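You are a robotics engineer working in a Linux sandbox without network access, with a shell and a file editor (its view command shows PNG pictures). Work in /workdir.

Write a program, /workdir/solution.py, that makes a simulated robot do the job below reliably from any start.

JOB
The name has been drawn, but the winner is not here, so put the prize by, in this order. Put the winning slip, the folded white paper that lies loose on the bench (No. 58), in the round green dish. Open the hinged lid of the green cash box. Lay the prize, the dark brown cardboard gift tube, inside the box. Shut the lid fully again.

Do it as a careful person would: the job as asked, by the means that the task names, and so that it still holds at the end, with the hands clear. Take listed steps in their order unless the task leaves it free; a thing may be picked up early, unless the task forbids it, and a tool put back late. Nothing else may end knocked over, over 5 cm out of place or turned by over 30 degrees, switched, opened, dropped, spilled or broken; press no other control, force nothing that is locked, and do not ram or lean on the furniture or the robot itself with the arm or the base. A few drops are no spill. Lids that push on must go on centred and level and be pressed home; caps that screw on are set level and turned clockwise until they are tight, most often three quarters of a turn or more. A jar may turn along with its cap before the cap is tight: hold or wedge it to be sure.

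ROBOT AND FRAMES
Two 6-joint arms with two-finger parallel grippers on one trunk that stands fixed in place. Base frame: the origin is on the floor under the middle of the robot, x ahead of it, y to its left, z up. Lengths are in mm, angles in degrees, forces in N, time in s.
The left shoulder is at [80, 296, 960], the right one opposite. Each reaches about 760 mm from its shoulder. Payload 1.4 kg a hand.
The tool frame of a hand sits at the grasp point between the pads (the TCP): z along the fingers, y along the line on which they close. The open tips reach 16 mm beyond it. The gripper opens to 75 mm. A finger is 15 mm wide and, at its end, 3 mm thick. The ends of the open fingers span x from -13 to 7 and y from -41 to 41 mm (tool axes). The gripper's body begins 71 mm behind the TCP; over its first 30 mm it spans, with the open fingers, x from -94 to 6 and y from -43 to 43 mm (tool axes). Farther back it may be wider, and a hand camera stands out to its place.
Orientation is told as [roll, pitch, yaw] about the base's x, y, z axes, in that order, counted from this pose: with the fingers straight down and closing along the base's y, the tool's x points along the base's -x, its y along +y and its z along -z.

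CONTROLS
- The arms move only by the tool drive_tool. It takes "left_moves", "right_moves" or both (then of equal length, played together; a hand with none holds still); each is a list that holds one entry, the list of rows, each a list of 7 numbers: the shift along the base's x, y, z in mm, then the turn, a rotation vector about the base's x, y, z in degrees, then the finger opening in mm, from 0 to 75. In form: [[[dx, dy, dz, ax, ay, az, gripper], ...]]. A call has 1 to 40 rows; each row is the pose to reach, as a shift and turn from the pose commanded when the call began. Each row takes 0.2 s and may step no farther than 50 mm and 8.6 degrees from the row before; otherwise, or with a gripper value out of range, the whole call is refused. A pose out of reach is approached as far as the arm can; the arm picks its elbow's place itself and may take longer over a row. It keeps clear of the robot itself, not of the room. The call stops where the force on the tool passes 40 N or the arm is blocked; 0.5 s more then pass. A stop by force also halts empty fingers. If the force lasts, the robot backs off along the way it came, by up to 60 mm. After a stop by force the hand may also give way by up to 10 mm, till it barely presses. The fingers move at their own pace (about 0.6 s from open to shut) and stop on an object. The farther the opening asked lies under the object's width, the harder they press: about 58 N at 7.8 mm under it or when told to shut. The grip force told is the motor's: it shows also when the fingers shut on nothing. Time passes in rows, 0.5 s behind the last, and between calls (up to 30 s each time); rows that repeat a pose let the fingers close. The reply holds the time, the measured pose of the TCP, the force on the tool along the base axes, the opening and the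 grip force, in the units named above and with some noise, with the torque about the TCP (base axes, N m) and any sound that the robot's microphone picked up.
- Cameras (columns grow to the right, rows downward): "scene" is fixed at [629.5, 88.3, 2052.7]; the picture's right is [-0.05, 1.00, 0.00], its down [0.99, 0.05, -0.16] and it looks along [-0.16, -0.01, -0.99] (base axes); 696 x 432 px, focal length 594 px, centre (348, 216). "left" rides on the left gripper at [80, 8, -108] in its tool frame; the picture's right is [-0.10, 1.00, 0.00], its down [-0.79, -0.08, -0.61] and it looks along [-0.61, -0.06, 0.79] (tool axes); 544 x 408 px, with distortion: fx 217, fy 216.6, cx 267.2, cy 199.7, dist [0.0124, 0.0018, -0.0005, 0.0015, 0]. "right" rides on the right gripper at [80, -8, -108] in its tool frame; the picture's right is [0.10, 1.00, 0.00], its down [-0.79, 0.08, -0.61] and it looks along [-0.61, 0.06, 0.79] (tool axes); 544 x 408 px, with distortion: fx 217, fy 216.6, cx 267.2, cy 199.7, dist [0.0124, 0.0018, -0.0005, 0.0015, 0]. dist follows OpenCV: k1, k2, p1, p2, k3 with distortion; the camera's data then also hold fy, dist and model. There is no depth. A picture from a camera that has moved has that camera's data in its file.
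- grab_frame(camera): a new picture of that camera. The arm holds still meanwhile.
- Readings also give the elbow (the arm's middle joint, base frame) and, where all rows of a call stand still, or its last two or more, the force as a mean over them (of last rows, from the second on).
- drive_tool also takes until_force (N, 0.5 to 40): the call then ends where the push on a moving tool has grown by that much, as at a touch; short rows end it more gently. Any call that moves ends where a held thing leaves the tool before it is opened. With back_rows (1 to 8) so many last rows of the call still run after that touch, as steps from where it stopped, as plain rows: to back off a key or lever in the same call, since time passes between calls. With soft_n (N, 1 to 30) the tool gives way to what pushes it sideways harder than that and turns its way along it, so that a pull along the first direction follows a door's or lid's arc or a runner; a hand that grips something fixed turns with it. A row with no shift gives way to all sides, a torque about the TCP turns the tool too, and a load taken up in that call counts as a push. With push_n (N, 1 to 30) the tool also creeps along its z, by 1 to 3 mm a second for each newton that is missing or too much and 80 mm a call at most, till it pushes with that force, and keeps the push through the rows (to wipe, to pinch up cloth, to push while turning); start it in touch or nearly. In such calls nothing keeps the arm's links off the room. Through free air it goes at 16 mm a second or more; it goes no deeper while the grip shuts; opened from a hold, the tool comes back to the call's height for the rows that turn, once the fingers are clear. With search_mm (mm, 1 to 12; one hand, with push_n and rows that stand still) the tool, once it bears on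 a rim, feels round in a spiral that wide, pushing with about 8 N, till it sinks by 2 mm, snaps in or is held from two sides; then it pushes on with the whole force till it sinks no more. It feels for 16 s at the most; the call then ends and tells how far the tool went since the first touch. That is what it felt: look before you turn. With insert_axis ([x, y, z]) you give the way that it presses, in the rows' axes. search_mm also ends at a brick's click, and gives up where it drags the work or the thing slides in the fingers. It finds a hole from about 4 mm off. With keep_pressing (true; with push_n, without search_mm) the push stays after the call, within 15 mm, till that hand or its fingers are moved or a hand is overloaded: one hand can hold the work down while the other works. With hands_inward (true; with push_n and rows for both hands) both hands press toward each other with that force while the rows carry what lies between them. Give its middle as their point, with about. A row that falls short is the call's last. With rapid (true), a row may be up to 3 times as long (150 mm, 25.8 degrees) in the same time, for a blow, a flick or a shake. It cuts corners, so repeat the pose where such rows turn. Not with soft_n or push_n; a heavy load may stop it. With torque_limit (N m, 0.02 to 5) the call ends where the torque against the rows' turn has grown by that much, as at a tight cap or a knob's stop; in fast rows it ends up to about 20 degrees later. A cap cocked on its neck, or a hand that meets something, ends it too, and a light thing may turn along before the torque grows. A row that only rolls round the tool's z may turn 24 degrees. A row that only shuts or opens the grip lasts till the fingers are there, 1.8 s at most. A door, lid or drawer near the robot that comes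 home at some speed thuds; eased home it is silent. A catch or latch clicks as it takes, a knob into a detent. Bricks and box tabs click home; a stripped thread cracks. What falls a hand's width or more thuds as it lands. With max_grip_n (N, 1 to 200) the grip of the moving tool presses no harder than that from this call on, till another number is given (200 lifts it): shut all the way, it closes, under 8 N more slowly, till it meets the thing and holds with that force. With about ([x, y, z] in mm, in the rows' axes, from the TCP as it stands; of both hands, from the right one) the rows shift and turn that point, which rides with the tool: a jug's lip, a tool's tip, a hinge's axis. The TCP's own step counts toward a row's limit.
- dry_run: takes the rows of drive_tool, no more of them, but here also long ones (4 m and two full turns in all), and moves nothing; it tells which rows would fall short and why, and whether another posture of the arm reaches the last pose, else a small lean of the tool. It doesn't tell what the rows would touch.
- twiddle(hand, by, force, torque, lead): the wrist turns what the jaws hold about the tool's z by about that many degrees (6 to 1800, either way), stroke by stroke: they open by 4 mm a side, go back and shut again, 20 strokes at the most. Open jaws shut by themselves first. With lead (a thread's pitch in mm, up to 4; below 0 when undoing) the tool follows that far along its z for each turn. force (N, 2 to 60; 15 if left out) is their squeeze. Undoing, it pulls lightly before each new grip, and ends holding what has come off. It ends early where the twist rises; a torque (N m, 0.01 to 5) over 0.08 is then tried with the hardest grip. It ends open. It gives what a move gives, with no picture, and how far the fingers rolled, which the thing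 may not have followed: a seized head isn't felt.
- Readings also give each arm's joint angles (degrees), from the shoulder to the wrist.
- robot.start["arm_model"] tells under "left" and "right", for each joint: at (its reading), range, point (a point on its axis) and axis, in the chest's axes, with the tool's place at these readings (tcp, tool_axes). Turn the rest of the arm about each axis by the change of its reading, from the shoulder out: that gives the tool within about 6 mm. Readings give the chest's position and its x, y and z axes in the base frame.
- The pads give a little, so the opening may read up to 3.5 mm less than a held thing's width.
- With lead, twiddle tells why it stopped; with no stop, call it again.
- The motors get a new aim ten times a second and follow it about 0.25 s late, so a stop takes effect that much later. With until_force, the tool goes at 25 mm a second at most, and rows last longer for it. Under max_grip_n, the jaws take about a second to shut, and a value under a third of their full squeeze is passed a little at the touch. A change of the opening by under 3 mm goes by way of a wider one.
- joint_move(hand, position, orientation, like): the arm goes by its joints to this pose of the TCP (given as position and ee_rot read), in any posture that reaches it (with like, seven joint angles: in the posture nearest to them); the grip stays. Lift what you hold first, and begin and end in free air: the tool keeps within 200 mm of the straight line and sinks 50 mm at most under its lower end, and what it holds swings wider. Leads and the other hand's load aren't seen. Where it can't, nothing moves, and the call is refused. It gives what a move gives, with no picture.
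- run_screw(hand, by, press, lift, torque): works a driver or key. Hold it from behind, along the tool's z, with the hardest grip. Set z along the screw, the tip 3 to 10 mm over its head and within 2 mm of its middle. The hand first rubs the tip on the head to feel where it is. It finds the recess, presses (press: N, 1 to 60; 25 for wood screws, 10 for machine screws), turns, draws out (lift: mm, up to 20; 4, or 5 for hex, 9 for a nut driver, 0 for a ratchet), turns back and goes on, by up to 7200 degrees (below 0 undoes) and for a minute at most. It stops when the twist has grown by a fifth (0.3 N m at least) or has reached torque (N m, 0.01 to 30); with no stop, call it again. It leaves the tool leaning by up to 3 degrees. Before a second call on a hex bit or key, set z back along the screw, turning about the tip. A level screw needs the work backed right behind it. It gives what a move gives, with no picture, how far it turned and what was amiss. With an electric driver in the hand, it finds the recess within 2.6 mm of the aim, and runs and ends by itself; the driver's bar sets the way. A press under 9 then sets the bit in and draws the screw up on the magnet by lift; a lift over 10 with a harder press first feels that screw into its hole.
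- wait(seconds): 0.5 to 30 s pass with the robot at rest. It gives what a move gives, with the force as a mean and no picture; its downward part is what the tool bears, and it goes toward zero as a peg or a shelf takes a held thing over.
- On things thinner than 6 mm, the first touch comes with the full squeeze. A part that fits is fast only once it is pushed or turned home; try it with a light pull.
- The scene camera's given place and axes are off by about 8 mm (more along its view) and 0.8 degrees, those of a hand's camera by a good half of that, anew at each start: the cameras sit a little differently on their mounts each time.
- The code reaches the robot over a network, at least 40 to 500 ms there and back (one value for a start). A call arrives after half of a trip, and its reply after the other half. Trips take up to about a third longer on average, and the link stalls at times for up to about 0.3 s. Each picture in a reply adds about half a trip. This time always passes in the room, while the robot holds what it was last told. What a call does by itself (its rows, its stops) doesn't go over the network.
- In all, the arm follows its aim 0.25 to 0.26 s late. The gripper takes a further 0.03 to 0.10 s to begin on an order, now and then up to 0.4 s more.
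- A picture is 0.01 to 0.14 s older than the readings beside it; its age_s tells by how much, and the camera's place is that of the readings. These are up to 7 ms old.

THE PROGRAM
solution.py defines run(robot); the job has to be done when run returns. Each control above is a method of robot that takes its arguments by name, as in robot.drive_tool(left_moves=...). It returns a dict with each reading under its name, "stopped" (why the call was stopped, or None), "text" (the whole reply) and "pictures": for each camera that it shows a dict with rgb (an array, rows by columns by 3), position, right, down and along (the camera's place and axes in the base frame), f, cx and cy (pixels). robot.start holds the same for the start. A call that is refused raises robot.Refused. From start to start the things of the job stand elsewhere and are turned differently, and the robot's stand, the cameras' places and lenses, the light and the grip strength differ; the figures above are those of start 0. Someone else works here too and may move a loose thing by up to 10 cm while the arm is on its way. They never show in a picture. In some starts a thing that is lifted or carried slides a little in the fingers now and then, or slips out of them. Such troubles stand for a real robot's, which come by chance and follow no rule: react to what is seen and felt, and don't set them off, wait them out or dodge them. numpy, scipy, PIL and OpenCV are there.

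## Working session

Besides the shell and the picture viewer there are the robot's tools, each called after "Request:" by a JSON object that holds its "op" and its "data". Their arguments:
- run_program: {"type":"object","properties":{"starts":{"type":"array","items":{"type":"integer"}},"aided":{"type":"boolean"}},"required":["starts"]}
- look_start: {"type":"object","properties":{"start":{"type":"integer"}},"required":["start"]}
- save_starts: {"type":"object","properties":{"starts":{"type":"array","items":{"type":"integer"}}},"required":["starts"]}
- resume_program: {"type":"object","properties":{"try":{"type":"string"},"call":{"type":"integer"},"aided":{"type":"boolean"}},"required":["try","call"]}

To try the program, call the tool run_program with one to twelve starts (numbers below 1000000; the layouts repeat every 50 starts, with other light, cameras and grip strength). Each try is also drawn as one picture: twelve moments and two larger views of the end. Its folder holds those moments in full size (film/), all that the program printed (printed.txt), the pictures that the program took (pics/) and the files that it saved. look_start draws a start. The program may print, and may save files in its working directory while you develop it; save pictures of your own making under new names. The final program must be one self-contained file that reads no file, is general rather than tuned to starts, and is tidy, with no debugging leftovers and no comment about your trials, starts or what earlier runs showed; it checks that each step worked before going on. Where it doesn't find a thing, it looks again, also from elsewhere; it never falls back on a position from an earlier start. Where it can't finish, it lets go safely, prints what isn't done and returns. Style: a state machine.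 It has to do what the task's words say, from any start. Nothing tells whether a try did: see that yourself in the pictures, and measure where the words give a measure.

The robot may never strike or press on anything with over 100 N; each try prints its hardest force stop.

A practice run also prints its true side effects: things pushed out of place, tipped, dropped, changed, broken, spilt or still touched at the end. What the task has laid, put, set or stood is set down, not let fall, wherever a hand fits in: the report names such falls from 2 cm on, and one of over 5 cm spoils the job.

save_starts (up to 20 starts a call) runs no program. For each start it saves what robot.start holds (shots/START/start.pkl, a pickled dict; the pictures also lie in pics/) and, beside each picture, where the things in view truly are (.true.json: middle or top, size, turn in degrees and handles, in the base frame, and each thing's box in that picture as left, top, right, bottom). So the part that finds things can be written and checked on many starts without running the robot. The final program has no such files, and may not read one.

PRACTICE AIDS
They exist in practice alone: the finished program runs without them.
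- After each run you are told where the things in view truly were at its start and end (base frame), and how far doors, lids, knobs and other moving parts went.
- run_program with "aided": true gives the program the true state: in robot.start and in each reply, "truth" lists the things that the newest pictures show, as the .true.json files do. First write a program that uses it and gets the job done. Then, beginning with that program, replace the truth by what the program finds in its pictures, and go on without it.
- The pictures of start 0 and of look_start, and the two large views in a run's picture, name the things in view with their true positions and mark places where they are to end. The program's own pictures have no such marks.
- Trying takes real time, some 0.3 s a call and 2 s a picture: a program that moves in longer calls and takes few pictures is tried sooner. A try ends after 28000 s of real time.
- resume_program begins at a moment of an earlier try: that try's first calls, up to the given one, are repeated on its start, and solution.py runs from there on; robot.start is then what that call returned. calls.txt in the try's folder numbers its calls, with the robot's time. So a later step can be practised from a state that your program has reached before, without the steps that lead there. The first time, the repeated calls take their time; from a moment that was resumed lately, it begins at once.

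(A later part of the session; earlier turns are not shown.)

Request:
{"op": "run_program", "data": {"starts": [180,202,205,209,213,217,221,224,227,231,234,237]}}

```text
start 180: the program ran to its end; ended at 207 s after 74 calls; force stops 0; side effects: none; picture: runs/029_start180/film.png
truly, at the start (base frame, mm): entry slip middle [382.0, -80.0, 918.0], its own corners [[358.0, -85.0, 910.0], [370.0, -90.0, 939.0], [379.0, -65.0, 939.0], [367.0, -61.0, 910.0]], 61% lying open; green dish middle [417.0, -185.0, 922.0], turned 71.0 degrees; cash box lid middle [492.0, 53.0, 986.0], turned to -0.0 degrees (shut 0.0, open 105.0); gift tube middle [374.0, 345.0, 930.0], turned -129.0 degrees; narrow sheath middle [455.0, -354.0, 919.0], turned -99.0 degrees; curved sheath middle [424.0, -630.0, 926.0], turned -79.0 degrees; yellow note middle [400.0, 550.0, 910.0], its own corners [[354.0, 595.0, 910.0], [372.0, 492.0, 910.0], [447.0, 505.0, 910.0], [428.0, 608.0, 910.0]], 100% lying open; cash box middle [494.0, 53.0, 936.0], turned -88.0 degrees; yellow note middle [546.0, -324.0, 919.0], its own corners [[511.0, -278.0, 910.0], [520.0, -377.0, 910.0], [581.0, -372.0, 910.0], [572.0, -272.0, 910.0]], 94% lying open; short sheath middle [603.0, -349.0, 918.0], turned 99.0 degrees; yellow note middle [400.0, 700.0, 910.0], its own corners [[384.0, 761.0, 910.0], [346.0, 668.0, 910.0], [417.0, 639.0, 910.0], [454.0, 732.0, 910.0]], 100% lying open
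truly, at the end (base frame, mm): entry slip middle [423.0, -176.0, 924.0], its own corners [[418.0, -148.0, 914.0], [409.0, -179.0, 950.0], [434.0, -188.0, 949.0], [443.0, -156.0, 914.0]], 60% lying open; green dish middle [417.0, -185.0, 922.0], turned 71.0 degrees; cash box lid middle [511.0, 53.0, 986.0], turned to -0.0 degrees (shut 0.0, open 105.0); yellow note middle [400.0, 550.0, 910.0], its own corners [[354.0, 595.0, 910.0], [372.0, 492.0, 910.0], [447.0, 505.0, 910.0], [428.0, 608.0, 910.0]], 100% lying open; narrow sheath middle [455.0, -354.0, 919.0], turned -99.0 degrees; curved sheath middle [424.0, -630.0, 926.0], turned -79.0 degrees; yellow note middle [400.0, 700.0, 910.0], its own corners [[384.0, 761.0, 910.0], [346.0, 668.0, 910.0], [417.0, 639.0, 910.0], [454.0, 732.0, 910.0]], 100% lying open; yellow note middle [546.0, -324.0, 919.0], its own corners [[511.0, -278.0, 910.0], [520.0, -377.0, 910.0], [581.0, -372.0, 910.0], [572.0, -272.0, 910.0]], 94% lying open
truly, parts that move: cash box lid turns from 0 (shut) to 105 (open) degrees: -0 at the start, -0 to 105 on the way, -0 at the end
Done: the slip is in the dish and the tube is shut in the box.

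start 202: the program ran to its end; ended at 188 s after 76 calls; force stops 0; side effects: none; picture: runs/029_start202/film.png
truly, at the start (base frame, mm): entry slip middle [432.0, -30.0, 918.0], its own corners [[408.0, -35.0, 910.0], [420.0, -40.0, 939.0], [429.0, -15.0, 939.0], [417.0, -11.0, 910.0]], 61% lying open; green dish middle [510.0, -120.0, 922.0], turned -90.0 degrees; cash box lid middle [486.0, 133.0, 986.0], turned to -0.0 degrees (shut 0.0, open 105.0); gift tube middle [494.0, 336.0, 930.0], turned 175.0 degrees; narrow sheath middle [505.0, -304.0, 919.0], turned -99.0 degrees; yellow note middle [450.0, 600.0, 910.0], its own corners [[404.0, 645.0, 910.0], [422.0, 542.0, 910.0], [497.0, 555.0, 910.0], [478.0, 658.0, 910.0]], 100% lying open; yellow note middle [596.0, -274.0, 919.0], its own corners [[561.0, -228.0, 910.0], [570.0, -327.0, 910.0], [631.0, -322.0, 910.0], [622.0, -222.0, 910.0]], 94% lying open; cash box middle [486.0, 135.0, 936.0], turned -5.0 degrees; short sheath middle [653.0, -299.0, 918.0], turned 99.0 degrees; yellow note middle [646.0, -126.0, 910.0], its own corners [[618.0, -68.0, 910.0], [600.0, -171.0, 910.0], [674.0, -184.0, 910.0], [693.0, -81.0, 911.0]], 100% lying open; curved sheath middle [474.0, -580.0, 926.0], turned -79.0 degrees; yellow note middle [450.0, 750.0, 910.0], its own corners [[434.0, 811.0, 910.0], [396.0, 718.0, 910.0], [467.0, 689.0, 910.0], [504.0, 782.0, 910.0]], 100% lying open; russet sheath middle [645.0, -534.0, 919.0], turned -90.0 degrees
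truly, at the end (base frame, mm): entry slip middle [506.0, -109.0, 923.0], its own corners [[485.0, -93.0, 914.0], [494.0, -114.0, 948.0], [518.0, -103.0, 948.0], [509.0, -83.0, 914.0]], 61% lying open; green dish middle [510.0, -120.0, 922.0], turned -90.0 degrees; cash box lid middle [484.0, 136.0, 986.0], turned to -0.0 degrees (shut 0.0, open 105.0); yellow note middle [450.0, 600.0, 910.0], its own corners [[404.0, 645.0, 910.0], [422.0, 542.0, 910.0], [497.0, 555.0, 910.0], [478.0, 658.0, 910.0]], 100% lying open; curved sheath middle [474.0, -580.0, 926.0], turned -79.0 degrees; narrow sheath middle [505.0, -304.0, 919.0], turned -99.0 degrees; yellow note middle [450.0, 750.0, 910.0], its own corners [[434.0, 811.0, 910.0], [396.0, 718.0, 910.0], [467.0, 689.0, 910.0], [504.0, 782.0, 910.0]], 100% lying open
truly, parts that move: cash box lid turns from 0 (shut) to 105 (open) degrees: -0 at the start, -0 to 105 on the way, -0 at the end
Done: the slip is in the dish and the tube is shut in the box.

start 205: the program ran to its end; ended at 197 s after 76 calls; force stops 0; side effects: none; picture: runs/029_start205/film.png
truly, at the start (base frame, mm): entry slip middle [432.0, -80.0, 918.0], its own corners [[408.0, -85.0, 910.0], [420.0, -90.0, 939.0], [429.0, -65.0, 939.0], [417.0, -61.0, 910.0]], 61% lying open; green dish middle [453.0, -174.0, 922.0], turned 170.0 degrees; cash box lid middle [614.0, 159.0, 986.0], turned to -0.0 degrees (shut 0.0, open 105.0); gift tube middle [506.0, 335.0, 930.0], turned 176.0 degrees; narrow sheath middle [505.0, -354.0, 919.0], turned -99.0 degrees; yellow note middle [596.0, -324.0, 919.0], its own corners [[561.0, -278.0, 910.0], [570.0, -377.0, 910.0], [631.0, -372.0, 910.0], [622.0, -272.0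, 910.0]], 94% lying open; cash box middle [616.0, 159.0, 936.0], turned -95.0 degrees; curved sheath middle [474.0, -630.0, 926.0], turned -79.0 degrees; yellow note middle [450.0, 550.0, 910.0], its own corners [[404.0, 595.0, 910.0], [422.0, 492.0, 910.0], [497.0, 505.0, 910.0], [478.0, 608.0, 910.0]], 100% lying open; short sheath middle [653.0, -349.0, 918.0], turned 99.0 degrees; yellow note middle [646.0, -176.0, 910.0], its own corners [[618.0, -118.0, 910.0], [600.0, -221.0, 910.0], [674.0, -234.0, 910.0], [693.0, -131.0, 911.0]], 100% lying open; russet sheath middle [645.0, -584.0, 919.0], turned -90.0 degrees
truly, at the end (base frame, mm): entry slip middle [455.0, -165.0, 923.0], its own corners [[449.0, -140.0, 914.0], [442.0, -163.0, 949.0], [467.0, -170.0, 949.0], [474.0, -147.0, 914.0]], 62% lying open; green dish middle [453.0, -174.0, 922.0], turned 170.0 degrees; cash box lid middle [618.0, 159.0, 986.0], turned to -0.0 degrees (shut 0.0, open 105.0); yellow note middle [450.0, 550.0, 910.0], its own corners [[404.0, 595.0, 910.0], [422.0, 492.0, 910.0], [497.0, 505.0, 910.0], [478.0, 608.0, 910.0]], 100% lying open; narrow sheath middle [505.0, -354.0, 919.0], turned -99.0 degrees; curved sheath middle [474.0, -630.0, 926.0], turned -79.0 degrees; yellow note middle [450.0, 700.0, 910.0], its own corners [[434.0, 761.0, 910.0], [396.0, 668.0, 910.0], [467.0, 639.0, 910.0], [504.0, 732.0, 910.0]], 100% lying open; yellow note middle [596.0, -324.0, 919.0], its own corners [[561.0, -278.0, 910.0], [570.0, -377.0, 910.0], [631.0, -372.0, 910.0], [622.0, -272.0, 910.0]], 94% lying open
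truly, parts that move: cash box lid turns from 0 (shut) to 105 (open) degrees: -0 at the start, -0 to 105 on the way, -0 at the end
Done: the slip is in the dish and the tube is shut in the box.

start 209: the program ran to its end; ended at 274 s after 98 calls; force stops 0; side effects: none; picture: runs/029_start209/film.png
truly, at the start (base frame, mm): entry slip middle [432.0, -180.0, 918.0], its own corners [[408.0, -185.0, 910.0], [420.0, -190.0, 939.0], [429.0, -165.0, 939.0], [417.0, -161.0, 910.0]], 61% lying open; green dish middle [510.0, -270.0, 922.0], turned -90.0 degrees; cash box lid middle [605.0, 70.0, 986.0], turned to -0.0 degrees (shut 0.0, open 105.0); gift tube middle [391.0, 144.0, 930.0], turned -66.0 degrees; yellow note middle [450.0, 600.0, 910.0], its own corners [[434.0, 661.0, 910.0], [396.0, 568.0, 910.0], [467.0, 539.0, 910.0], [504.0, 632.0, 910.0]], 100% lying open; narrow sheath middle [505.0, -454.0, 919.0], turned -99.0 degrees; yellow note middle [596.0, -424.0, 919.0], its own corners [[561.0, -378.0, 910.0], [570.0, -477.0, 910.0], [631.0, -472.0, 910.0], [622.0, -372.0, 910.0]], 94% lying open; yellow note middle [646.0, -276.0, 910.0], its own corners [[618.0, -218.0, 910.0], [600.0, -321.0, 910.0], [674.0, -334.0, 910.0], [693.0, -231.0, 911.0]], 100% lying open; short sheath middle [653.0, -449.0, 918.0], turned 99.0 degrees; yellow note middle [710.0, -187.0, 910.0], its own corners [[683.0, -135.0, 910.0], [687.0, -240.0, 910.0], [738.0, -239.0, 911.0], [734.0, -134.0, 910.0]], 100% lying open; cash box middle [605.0, 68.0, 936.0], turned 170.0 degrees
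truly, at the end (base frame, mm): entry slip middle [508.0, -267.0, 923.0], its own corners [[491.0, -249.0, 914.0], [495.0, -265.0, 945.0], [520.0, -260.0, 946.0], [516.0, -243.0, 914.0]], 60% lying open; green dish middle [510.0, -270.0, 922.0], turned -90.0 degrees; cash box lid middle [603.0, 68.0, 986.0], turned to -0.0 degrees (shut 0.0, open 105.0); narrow sheath middle [505.0, -454.0, 919.0], turned -99.0 degrees; yellow note middle [596.0, -424.0, 919.0], its own corners [[561.0, -378.0, 910.0], [570.0, -477.0, 910.0], [631.0, -472.0, 910.0], [622.0, -372.0, 910.0]], 94% lying open; curved sheath middle [474.0, -730.0, 926.0], turned -79.0 degrees
truly, parts that move: cash box lid turns from 0 (shut) to 105 (open) degrees: -0 at the start, -0 to 105 on the way, -0 at the end
Done: the slip is in the dish and the tube is shut in the box.

start 213: the program ran to its end; ended at 233 s after 88 calls; force stops 0; side effects: none; picture: runs/029_start213/film.png
truly, at the start (base frame, mm): entry slip middle [432.0, -130.0, 918.0], its own corners [[408.0, -135.0, 910.0], [420.0, -140.0, 939.0], [429.0, -115.0, 939.0], [417.0, -111.0, 910.0]], 61% lying open; green dish middle [445.0, -227.0, 922.0], turned 97.0 degrees; cash box lid middle [536.0, 42.0, 986.0], turned to -0.0 degrees (shut 0.0, open 105.0); gift tube middle [457.0, 254.0, 930.0], turned -168.0 degrees; cash box top [534.0, 43.0, 914.0], turned 59.0 degrees; yellow note middle [450.0, 500.0, 910.0], its own corners [[404.0, 545.0, 910.0], [422.0, 442.0, 910.0], [497.0, 455.0, 910.0], [478.0, 558.0, 910.0]], 100% lying open; narrow sheath middle [505.0, -404.0, 919.0], turned -99.0 degrees; yellow note middle [596.0, -374.0, 919.0], its own corners [[561.0, -328.0, 910.0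], [570.0, -427.0, 910.0], [631.0, -422.0, 910.0], [622.0, -322.0, 910.0]], 94% lying open; yellow note middle [450.0, 650.0, 910.0], its own corners [[434.0, 711.0, 910.0], [396.0, 618.0, 910.0], [467.0, 589.0, 910.0], [504.0, 682.0, 910.0]], 100% lying open; short sheath middle [653.0, -399.0, 918.0], turned 99.0 degrees; curved sheath middle [474.0, -680.0, 926.0], turned -79.0 degrees; yellow note middle [646.0, -226.0, 910.0], its own corners [[618.0, -168.0, 910.0], [600.0, -271.0, 910.0], [674.0, -284.0, 910.0], [693.0, -181.0, 911.0]], 100% lying open; cash box middle [534.0, 43.0, 936.0], turned 59.0 degrees; russet sheath middle [645.0, -634.0, 919.0], turned -90.0 degrees
truly, at the end (base frame, mm): entry slip middle [446.0, -221.0, 923.0], its own corners [[432.0, -199.0, 914.0], [433.0, -221.0, 948.0], [459.0, -221.0, 948.0], [458.0, -198.0, 914.0]], 64% lying open; green dish middle [445.0, -227.0, 922.0], turned 97.0 degrees; cash box lid middle [535.0, 42.0, 986.0], turned to -0.0 degrees (shut 0.0, open 105.0); gift tube middle [523.0, 58.0, 934.0], turned 74.0 degrees; cash box top [533.0, 43.0, 914.0], turned 59.0 degrees; yellow note middle [450.0, 500.0, 910.0], its own corners [[404.0, 545.0, 910.0], [422.0, 442.0, 910.0], [497.0, 455.0, 910.0], [478.0, 558.0, 910.0]], 100% lying open; narrow sheath middle [505.0, -404.0, 919.0], turned -99.0 degrees; yellow note middle [450.0, 650.0, 910.0], its own corners [[434.0, 711.0, 910.0], [396.0, 618.0, 910.0], [467.0, 589.0, 910.0], [504.0, 682.0, 910.0]], 100% lying open; curved sheath middle [474.0, -680.0, 926.0], turned -79.0 degrees; yellow note middle [596.0, -374.0, 919.0], its own corners [[561.0, -328.0, 910.0], [570.0, -427.0, 910.0], [631.0, -422.0, 910.0], [622.0, -322.0, 910.0]], 94%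 lying open
truly, parts that move: cash box lid turns from 0 (shut) to 105 (open) degrees: -0 at the start, -0 to 105 on the way, -0 at the end
Done: the slip is in the dish and the tube is shut in the box.

start 217: the program ran to its end; ended at 323 s after 112 calls; force stops 0; side effects: none; picture: runs/029_start217/film.png
truly, at the start (base frame, mm): entry slip middle [432.0, 20.0, 918.0], its own corners [[408.0, 15.0, 910.0], [420.0, 10.0, 939.0], [429.0, 35.0, 939.0], [417.0, 39.0, 910.0]], 61% lying open; green dish middle [446.0, -81.0, 922.0], turned -95.0 degrees; cash box lid middle [670.0, 212.0, 986.0], turned to -0.0 degrees (shut 0.0, open 105.0); gift tube middle [491.0, 440.0, 930.0], turned -155.0 degrees; narrow sheath middle [505.0, -254.0, 919.0], turned -99.0 degrees; yellow note middle [596.0, -224.0, 919.0], its own corners [[561.0, -178.0, 910.0], [570.0, -277.0, 910.0], [631.0, -272.0, 910.0], [622.0, -172.0, 910.0]], 94% lying open; curved sheath middle [474.0, -530.0, 926.0], turned -79.0 degrees; short sheath middle [653.0, -249.0, 918.0], turned 99.0 degrees; cash box middle [668.0, 212.0, 936.0], turned 85.0 degrees; yellow note middle [646.0, -76.0, 910.0], its own corners [[618.0, -18.0, 910.0], [600.0, -121.0, 910.0], [674.0, -134.0, 910.0], [693.0, -31.0, 911.0]], 100% lying open; russet sheath middle [645.0, -484.0, 919.0], turned -90.0 degrees; yellow note middle [450.0, 650.0, 910.0], its own corners [[404.0, 695.0, 910.0], [422.0, 592.0, 910.0], [497.0, 605.0, 910.0], [478.0, 708.0, 910.0]], 100% lying open
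truly, at the end (base frame, mm): entry slip middle [448.0, -74.0, 922.0], its own corners [[423.0, -74.0, 914.0], [435.0, -82.0, 944.0], [449.0, -60.0, 944.0], [438.0, -52.0, 914.0]], 64% lying open; green dish middle [446.0, -81.0, 922.0], turned -95.0 degrees; cash box lid middle [673.0, 213.0, 986.0], turned to -0.0 degrees (shut 0.0, open 105.0); curved sheath middle [474.0, -530.0, 926.0], turned -79.0 degrees; yellow note middle [450.0, 650.0, 910.0], its own corners [[404.0, 695.0, 910.0], [422.0, 592.0, 910.0], [497.0, 605.0, 910.0], [478.0, 708.0, 910.0]], 100% lying open; narrow sheath middle [505.0, -254.0, 919.0], turned -99.0 degrees
truly, parts that move: cash box lid turns from 0 (shut) to 105 (open) degrees: -0 at the start, -0 to 105 on the way, -0 at the end
Done: the slip is in the dish and the tube is shut in the box.

start 221: the program ran to its end; ended at 189 s after 76 calls; force stops 0; side effects: none; picture: runs/029_start221/film.png
truly, at the start (base frame, mm): entry slip middle [382.0, -130.0, 918.0], its own corners [[358.0, -135.0, 910.0], [370.0, -140.0, 939.0], [379.0, -115.0, 939.0], [367.0, -111.0, 910.0]], 61% lying open; green dish middle [432.0, -245.0, 922.0], turned -84.0 degrees; cash box lid middle [589.0, 42.0, 986.0], turned to -0.0 degrees (shut 0.0, open 105.0); gift tube middle [376.0, 269.0, 930.0], turned -13.0 degrees; yellow note middle [400.0, 500.0, 910.0], its own corners [[354.0, 545.0, 910.0], [372.0, 442.0, 910.0], [447.0, 455.0, 910.0], [428.0, 558.0, 910.0]], 100% lying open; narrow sheath middle [455.0, -404.0, 919.0], turned -99.0 degrees; curved sheath middle [424.0, -680.0, 926.0], turned -79.0 degrees; yellow note middle [546.0, -374.0, 919.0], its own corners [[511.0, -328.0, 910.0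], [520.0, -427.0, 910.0], [581.0, -422.0, 910.0], [572.0, -322.0, 910.0]], 94% lying open; yellow note middle [400.0, 650.0, 910.0], its own corners [[384.0, 711.0, 910.0], [346.0, 618.0, 910.0], [417.0, 589.0, 910.0], [454.0, 682.0, 910.0]], 100% lying open; cash box middle [589.0, 44.0, 936.0], turned -7.0 degrees; short sheath middle [603.0, -399.0, 918.0], turned 99.0 degrees; russet sheath middle [595.0, -634.0, 919.0], turned -90.0 degrees
truly, at the end (base frame, mm): entry slip middle [436.0, -237.0, 924.0], its own corners [[431.0, -210.0, 914.0], [423.0, -235.0, 949.0], [447.0, -243.0, 949.0], [456.0, -219.0, 914.0]], 62% lying open; green dish middle [432.0, -245.0, 922.0], turned -84.0 degrees; cash box lid middle [587.0, 44.0, 986.0], turned to -0.0 degrees (shut 0.0, open 105.0); yellow note middle [400.0, 500.0, 910.0], its own corners [[354.0, 545.0, 910.0], [372.0, 442.0, 910.0], [447.0, 455.0, 910.0], [428.0, 558.0, 910.0]], 100% lying open; narrow sheath middle [455.0, -404.0, 919.0], turned -99.0 degrees; yellow note middle [400.0, 650.0, 910.0], its own corners [[384.0, 711.0, 910.0], [346.0, 618.0, 910.0], [417.0, 589.0, 910.0], [454.0, 682.0, 910.0]], 100% lying open; curved sheath middle [424.0, -680.0, 926.0], turned -79.0 degrees; yellow note middle [546.0, -374.0, 919.0], its own corners [[511.0, -328.0, 910.0], [520.0, -427.0, 910.0], [581.0, -422.0, 910.0], [572.0, -322.0, 910.0]], 94% lying open
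truly, parts that move: cash box lid turns from 0 (shut) to 105 (open) degrees: -0 at the start, -0 to 105 on the way, -0 at the end
Done: the slip is in the dish and the tube is shut in the box.

start 224: the program ran to its end; ended at 212 s after 79 calls; force stops 0; side effects: none; picture: runs/029_start224/film.png
truly, at the start (base frame, mm): entry slip middle [432.0, -80.0, 918.0], its own corners [[408.0, -85.0, 910.0], [420.0, -90.0, 939.0], [429.0, -65.0, 939.0], [417.0, -61.0, 910.0]], 61% lying open; green dish middle [510.0, -170.0, 922.0], turned -90.0 degrees; cash box lid middle [604.0, 76.0, 986.0], turned to -0.0 degrees (shut 0.0, open 105.0); gift tube middle [418.0, 390.0, 930.0], turned -136.0 degrees; narrow sheath middle [505.0, -354.0, 919.0], turned -99.0 degrees; yellow note middle [596.0, -324.0, 919.0], its own corners [[561.0, -278.0, 910.0], [570.0, -377.0, 910.0], [631.0, -372.0, 910.0], [622.0, -272.0, 910.0]], 94% lying open; yellow note middle [450.0, 550.0, 910.0], its own corners [[404.0, 595.0, 910.0], [422.0, 492.0, 910.0], [497.0, 505.0, 910.0], [478.0, 608.0, 910.0]], 100% lying open; cash box middle [604.0, 74.0, 936.0], turned 172.0 degrees; yellow note middle [646.0, -176.0, 910.0], its own corners [[618.0, -118.0, 910.0], [600.0, -221.0, 910.0], [674.0, -234.0, 910.0], [693.0, -131.0, 911.0]], 100% lying open; short sheath middle [653.0, -349.0, 918.0], turned 99.0 degrees; curved sheath middle [474.0, -630.0, 926.0], turned -79.0 degrees; yellow note middle [710.0, -87.0, 910.0], its own corners [[683.0, -35.0, 910.0], [687.0, -140.0, 910.0], [738.0, -139.0, 911.0], [734.0, -34.0, 910.0]], 100% lying open
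truly, at the end (base frame, mm): entry slip middle [510.0, -169.0, 923.0], its own corners [[492.0, -152.0, 914.0], [497.0, -170.0, 947.0], [522.0, -163.0, 947.0], [517.0, -145.0, 914.0]], 61% lying open; green dish middle [510.0, -170.0, 922.0], turned -90.0 degrees; cash box lid middle [603.0, 76.0, 986.0], turned to -0.0 degrees (shut 0.0, open 105.0); gift tube middle [593.0, 75.0, 934.0], turned 173.0 degrees; yellow note middle [450.0, 550.0, 910.0], its own corners [[404.0, 595.0, 910.0], [422.0, 492.0, 910.0], [497.0, 505.0, 910.0], [478.0, 608.0, 910.0]], 100% lying open; narrow sheath middle [505.0, -354.0, 919.0], turned -99.0 degrees; curved sheath middle [474.0, -630.0, 926.0], turned -79.0 degrees; yellow note middle [450.0, 700.0, 910.0], its own corners [[434.0, 761.0, 910.0], [396.0, 668.0, 910.0], [467.0, 639.0, 910.0], [504.0, 732.0, 910.0]], 100% lying open
truly, parts that move: cash box lid turns from 0 (shut) to 105 (open) degrees: -0 at the start, -0 to 105 on the way, -0 at the end
Done: the slip is in the dish and the tube is shut in the box.

start 227: the program ran to its end; ended at 304 s after 110 calls; force stops 0; side effects: none; picture: runs/029_start227/film.png
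truly, at the start (base frame, mm): entry slip middle [432.0, -280.0, 918.0], its own corners [[408.0, -285.0, 910.0], [420.0, -290.0, 939.0], [429.0, -265.0, 939.0], [417.0, -261.0, 910.0]], 61% lying open; green dish middle [466.0, -398.0, 922.0], turned 90.0 degrees; cash box lid middle [675.0, -75.0, 986.0], turned to -0.0 degrees (shut 0.0, open 105.0); gift tube middle [489.0, 171.0, 930.0], turned 21.0 degrees; yellow note middle [450.0, 350.0, 910.0], its own corners [[404.0, 395.0, 910.0], [422.0, 292.0, 910.0], [497.0, 305.0, 910.0], [478.0, 408.0, 910.0]], 100% lying open; yellow note middle [450.0, 500.0, 910.0], its own corners [[434.0, 561.0, 910.0], [396.0, 468.0, 910.0], [467.0, 439.0, 910.0], [504.0, 532.0, 910.0]], 100% lying open; yellow note middle [646.0, -376.0, 910.0], its own corners [[618.0, -318.0, 910.0], [600.0, -421.0, 910.0], [674.0, -434.0, 910.0], [693.0, -331.0, 911.0]], 100% lying open; narrow sheath middle [505.0, -554.0, 919.0], turned -99.0 degrees; yellow note middle [596.0, -524.0, 919.0], its own corners [[561.0, -478.0, 910.0], [570.0, -577.0, 910.0], [631.0, -572.0, 910.0], [622.0, -472.0, 910.0]], 94% lying open; cash box middle [673.0, -75.0, 936.0], turned 85.0 degrees; yellow note middle [710.0, -287.0, 910.0], its own corners [[683.0, -235.0, 910.0], [687.0, -340.0, 910.0], [738.0, -339.0, 911.0], [734.0, -234.0, 910.0]], 100% lying open
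truly, at the end (base frame, mm): entry slip middle [466.0, -398.0, 923.0], its own corners [[453.0, -377.0, 914.0], [453.0, -393.0, 945.0], [479.0, -394.0, 945.0], [479.0, -377.0, 914.0]], 58% lying open; green dish middle [466.0, -398.0, 922.0], turned 90.0 degrees; cash box lid middle [678.0, -74.0, 986.0], turned to -0.0 degrees (shut 0.0, open 105.0); gift tube middle [685.0, -85.0, 934.0], turned 77.0 degrees; yellow note middle [450.0, 500.0, 910.0], its own corners [[434.0, 561.0, 910.0], [396.0, 468.0, 910.0], [467.0, 439.0, 910.0], [504.0, 532.0, 910.0]], 100% lying open; yellow note middle [450.0, 350.0, 910.0], its own corners [[404.0, 395.0, 910.0], [422.0, 292.0, 910.0], [497.0, 305.0, 910.0], [478.0, 408.0, 910.0]], 100% lying open; narrow sheath middle [505.0, -554.0, 919.0], turned -99.0 degrees; yellow note middle [596.0, -524.0, 919.0], its own corners [[561.0, -478.0, 910.0], [570.0, -577.0, 910.0], [631.0, -572.0, 910.0], [622.0, -472.0, 910.0]], 94% lying open
truly, parts that move: cash box lid turns from 0 (shut) to 105 (open) degrees: -0 at the start, -0 to 105 on the way, -0 at the end
Done: the slip is in the dish and the tube is shut in the box.

start 231: the program ran to its end; ended at 204 s after 75 calls; force stops 0; side effects: none; picture: runs/029_start231/film.png
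truly, at the start (base frame, mm): entry slip middle [432.0, -30.0, 918.0], its own corners [[408.0, -35.0, 910.0], [420.0, -40.0, 939.0], [429.0, -15.0, 939.0], [417.0, -11.0, 910.0]], 61% lying open; green dish middle [469.0, -137.0, 922.0], turned 82.0 degrees; cash box lid middle [531.0, 159.0, 986.0], turned to -0.0 degrees (shut 0.0, open 105.0); gift tube middle [467.0, 381.0, 930.0], turned -164.0 degrees; narrow sheath middle [505.0, -304.0, 919.0], turned -99.0 degrees; yellow note middle [450.0, 600.0, 910.0], its own corners [[404.0, 645.0, 910.0], [422.0, 542.0, 910.0], [497.0, 555.0, 910.0], [478.0, 658.0, 910.0]], 100% lying open; yellow note middle [596.0, -274.0, 919.0], its own corners [[561.0, -228.0, 910.0], [570.0, -327.0, 910.0], [631.0, -322.0, 910.0], [622.0, -222.0, 910.0]], 94% lying open; short sheath middle [653.0, -299.0, 918.0], turned 99.0 degrees; yellow note middle [646.0, -126.0, 910.0], its own corners [[618.0, -68.0, 910.0], [600.0, -171.0, 910.0], [674.0, -184.0, 910.0], [693.0, -81.0, 911.0]], 100% lying open; yellow note middle [450.0, 750.0, 910.0], its own corners [[434.0, 811.0, 910.0], [396.0, 718.0, 910.0], [467.0, 689.0, 910.0], [504.0, 782.0, 910.0]], 100% lying open; curved sheath middle [474.0, -580.0, 926.0], turned -79.0 degrees; cash box middle [531.0, 161.0, 936.0], turned 13.0 degrees
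truly, at the end (base frame, mm): entry slip middle [469.0, -130.0, 924.0], its own corners [[451.0, -110.0, 914.0], [457.0, -139.0, 950.0], [482.0, -132.0, 950.0], [476.0, -104.0, 914.0]], 61% lying open; green dish middle [469.0, -137.0, 922.0], turned 82.0 degrees; cash box lid middle [531.0, 160.0, 986.0], turned to -0.0 degrees (shut 0.0, open 105.0); curved sheath middle [474.0, -580.0, 926.0], turned -79.0 degrees; narrow sheath middle [505.0, -304.0, 919.0], turned -99.0 degrees
truly, parts that move: cash box lid turns from 0 (shut) to 105 (open) degrees: -0 at the start, -0 to 105 on the way, -0 at the end
Done: the slip is in the dish and the tube is shut in the box.

start 234: the program ran to its end; ended at 188 s after 76 calls; force stops 0; side effects: none; picture: runs/029_start234/film.png
truly, at the start (base frame, mm): entry slip middle [382.0, -130.0, 918.0], its own corners [[358.0, -135.0, 910.0], [370.0, -140.0, 939.0], [379.0, -115.0, 939.0], [367.0, -111.0, 910.0]], 61% lying open; green dish middle [481.0, -175.0, 922.0], turned 93.0 degrees; cash box lid middle [525.0, 69.0, 986.0], turned to -0.0 degrees (shut 0.0, open 105.0); gift tube middle [352.0, 278.0, 930.0], turned 78.0 degrees; yellow note middle [400.0, 500.0, 910.0], its own corners [[354.0, 545.0, 910.0], [372.0, 442.0, 910.0], [447.0, 455.0, 910.0], [428.0, 558.0, 910.0]], 100% lying open; narrow sheath middle [455.0, -404.0, 919.0], turned -99.0 degrees; curved sheath middle [424.0, -680.0, 926.0], turned -79.0 degrees; cash box middle [525.0, 71.0, 936.0], turned -11.0 degrees; yellow note middle [546.0, -374.0, 919.0], its own corners [[511.0, -328.0, 910.0], [520.0, -427.0, 910.0], [581.0, -422.0, 910.0], [572.0, -322.0, 910.0]], 94% lying open; yellow note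 middle [400.0, 650.0, 910.0], its own corners [[384.0, 711.0, 910.0], [346.0, 618.0, 910.0], [417.0, 589.0, 910.0], [454.0, 682.0, 910.0]], 100% lying open; short sheath middle [603.0, -399.0, 918.0], turned 99.0 degrees; yellow note middle [596.0, -226.0, 910.0], its own corners [[568.0, -168.0, 910.0], [550.0, -271.0, 910.0], [624.0, -284.0, 910.0], [643.0, -181.0, 911.0]], 100% lying open
truly, at the end (base frame, mm): entry slip middle [483.0, -154.0, 924.0], its own corners [[464.0, -134.0, 915.0], [481.0, -144.0, 946.0], [504.0, -156.0, 945.0], [490.0, -131.0, 914.0]], 69% lying open; green dish middle [481.0, -175.0, 922.0], turned 93.0 degrees; cash box lid middle [524.0, 69.0, 986.0], turned to -0.0 degrees (shut 0.0, open 105.0); yellow note middle [400.0, 500.0, 910.0], its own corners [[354.0, 545.0, 910.0], [372.0, 442.0, 910.0], [447.0, 455.0, 910.0], [428.0, 558.0, 910.0]], 100% lying open; narrow sheath middle [455.0, -404.0, 919.0], turned -99.0 degrees; yellow note middle [400.0, 650.0, 910.0], its own corners [[384.0, 711.0, 910.0], [346.0, 618.0, 910.0], [417.0, 589.0, 910.0], [454.0, 682.0, 910.0]], 100% lying open; curved sheath middle [424.0, -680.0, 926.0], turned -79.0 degrees; yellow note middle [546.0, -374.0, 919.0], its own corners [[511.0, -328.0, 910.0], [520.0, -427.0, 910.0], [581.0, -422.0, 910.0], [572.0, -322.0, 910.0]], 94% lying open
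truly, parts that move: cash box lid turns from 0 (shut) to 105 (open) degrees: -0 at the start, -0 to 105 on the way, -0 at the end
Done: the slip is in the dish and the tube is shut in the box.

start 237: the program ran to its end; ended at 190 s after 76 calls; force stops 0; side effects: none; picture: runs/029_start237/film.png
truly, at the start (base frame, mm): entry slip middle [532.0, -80.0, 918.0], its own corners [[508.0, -85.0, 910.0], [520.0, -90.0, 939.0], [529.0, -65.0, 939.0], [517.0, -61.0, 910.0]], 61% lying open; green dish middle [509.0, -175.0, 922.0], turned 88.0 degrees; cash box lid middle [567.0, 88.0, 986.0], turned to -0.0 degrees (shut 0.0, open 105.0); gift tube middle [518.0, 358.0, 930.0], turned 170.0 degrees; narrow sheath middle [605.0, -354.0, 919.0], turned -99.0 degrees; yellow note middle [696.0, -324.0, 919.0], its own corners [[661.0, -278.0, 910.0], [670.0, -377.0, 910.0], [731.0, -372.0, 910.0], [722.0, -272.0, 910.0]], 94% lying open; cash box middle [569.0, 88.0, 936.0], turned -91.0 degrees; yellow note middle [550.0, 550.0, 910.0], its own corners [[504.0, 595.0, 910.0], [522.0, 492.0, 910.0], [597.0, 505.0, 910.0], [578.0, 608.0, 910.0]], 100% lying open; short sheath middle [753.0, -349.0, 918.0], turned 99.0 degrees; yellow note middle [746.0, -176.0, 910.0], its own corners [[718.0, -118.0, 910.0], [700.0, -221.0, 910.0], [774.0, -234.0, 910.0], [793.0, -131.0, 911.0]], 100% lying open; curved sheath middle [574.0, -630.0, 926.0], turned -79.0 degrees
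truly, at the end (base frame, mm): entry slip middle [504.0, -158.0, 923.0], its own corners [[507.0, -134.0, 916.0], [496.0, -146.0, 946.0], [517.0, -161.0, 946.0], [527.0, -150.0, 915.0]], 61% lying open; green dish middle [509.0, -175.0, 922.0], turned 88.0 degrees; cash box lid middle [573.0, 90.0, 986.0], turned to -0.0 degrees (shut 0.0, open 105.0); yellow note middle [550.0, 550.0, 910.0], its own corners [[504.0, 595.0, 910.0], [522.0, 492.0, 910.0], [597.0, 505.0, 910.0], [578.0, 608.0, 910.0]], 100% lying open
truly, parts that move: cash box lid turns from 0 (shut) to 105 (open) degrees: -0 at the start, -0 to 105 on the way, -0 at the end
Done: the slip is in the dish and the tube is shut in the box.
```

```bash
cd /workdir && ls runs | grep ^029 && ls runs/029_start209 runs/029_start209/pics | head -100 && cat runs/029_start209/printed.txt && cat dev/mont.py
```

```text
029_start180
029_start202
029_start205
029_start209
029_start213
029_start217
029_start221
029_start224
029_start227
029_start231
029_start234
029_start237
runs/029_start209:
calls.txt
film
film.png
pics
printed.txt
solution.py

runs/029_start209/pics:
000_left.json
000_left.png
000_right.json
000_right.png
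000_scene.json
000_scene.png
003_left.json
003_left.png
006_scene.json
006_scene.png
009_right.json
009_right.png
012_scene.json
012_scene.png
013_scene.json
013_scene.png
016_right.json
016_right.png
026_right.json
026_right.png
035_right.json
035_right.png
038_scene.json
038_scene.png
041_left.json
041_left.png
051_left.json
051_left.png
059_left.json
059_left.png
062_scene.json
062_scene.png
065_left.json
065_left.png
066_scene.json
066_scene.png
081_scene.json
081_scene.png
083_left.json
083_left.png
092_left.json
092_left.png
093_scene.json
093_scene.png
100_left.json
100_left.png
103_scene.json
103_scene.png
107_left.json
107_left.png
108_scene.json
108_scene.png
122_scene.json
122_scene.png
Done: the slip is in the dish and the tube is shut in the box.
import sys,cv2,numpy as np
def mont(files,out,cols=2,scale=1.0,labels=None):
    ims=[]
    for i,f in enumerate(files):
        im=cv2.imread(f) if isinstance(f,str) else f.copy()
        if scale!=1: im=cv2.resize(im,None,fx=scale,fy=scale,interpolation=cv2.INTER_AREA if scale<1 else cv2.INTER_CUBIC)
        lab=labels[i] if labels else (f[-28:] if isinstance(f,str) else str(i))
        cv2.putText(im,lab,(4,14),0,0.45,(0,255,255),1)
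        ims.append(im)
    h=max(i.shape[0] for i in ims);w=max(i.shape[1] for i in ims)
    rows=(len(ims)+cols-1)//cols
    M=np.zeros((rows*h,cols*w,3),np.uint8)
    for k,i in enumerate(ims): M[k//cols*h:k//cols*h+i.shape[0],k%cols*w:k%cols*w+i.shape[1]]=i
    cv2.imwrite(out,M)
if __name__=='__main__':
    mont(sys.argv[4:],sys.argv[1],int(sys.argv[2]),float(sys.argv[3]))
```

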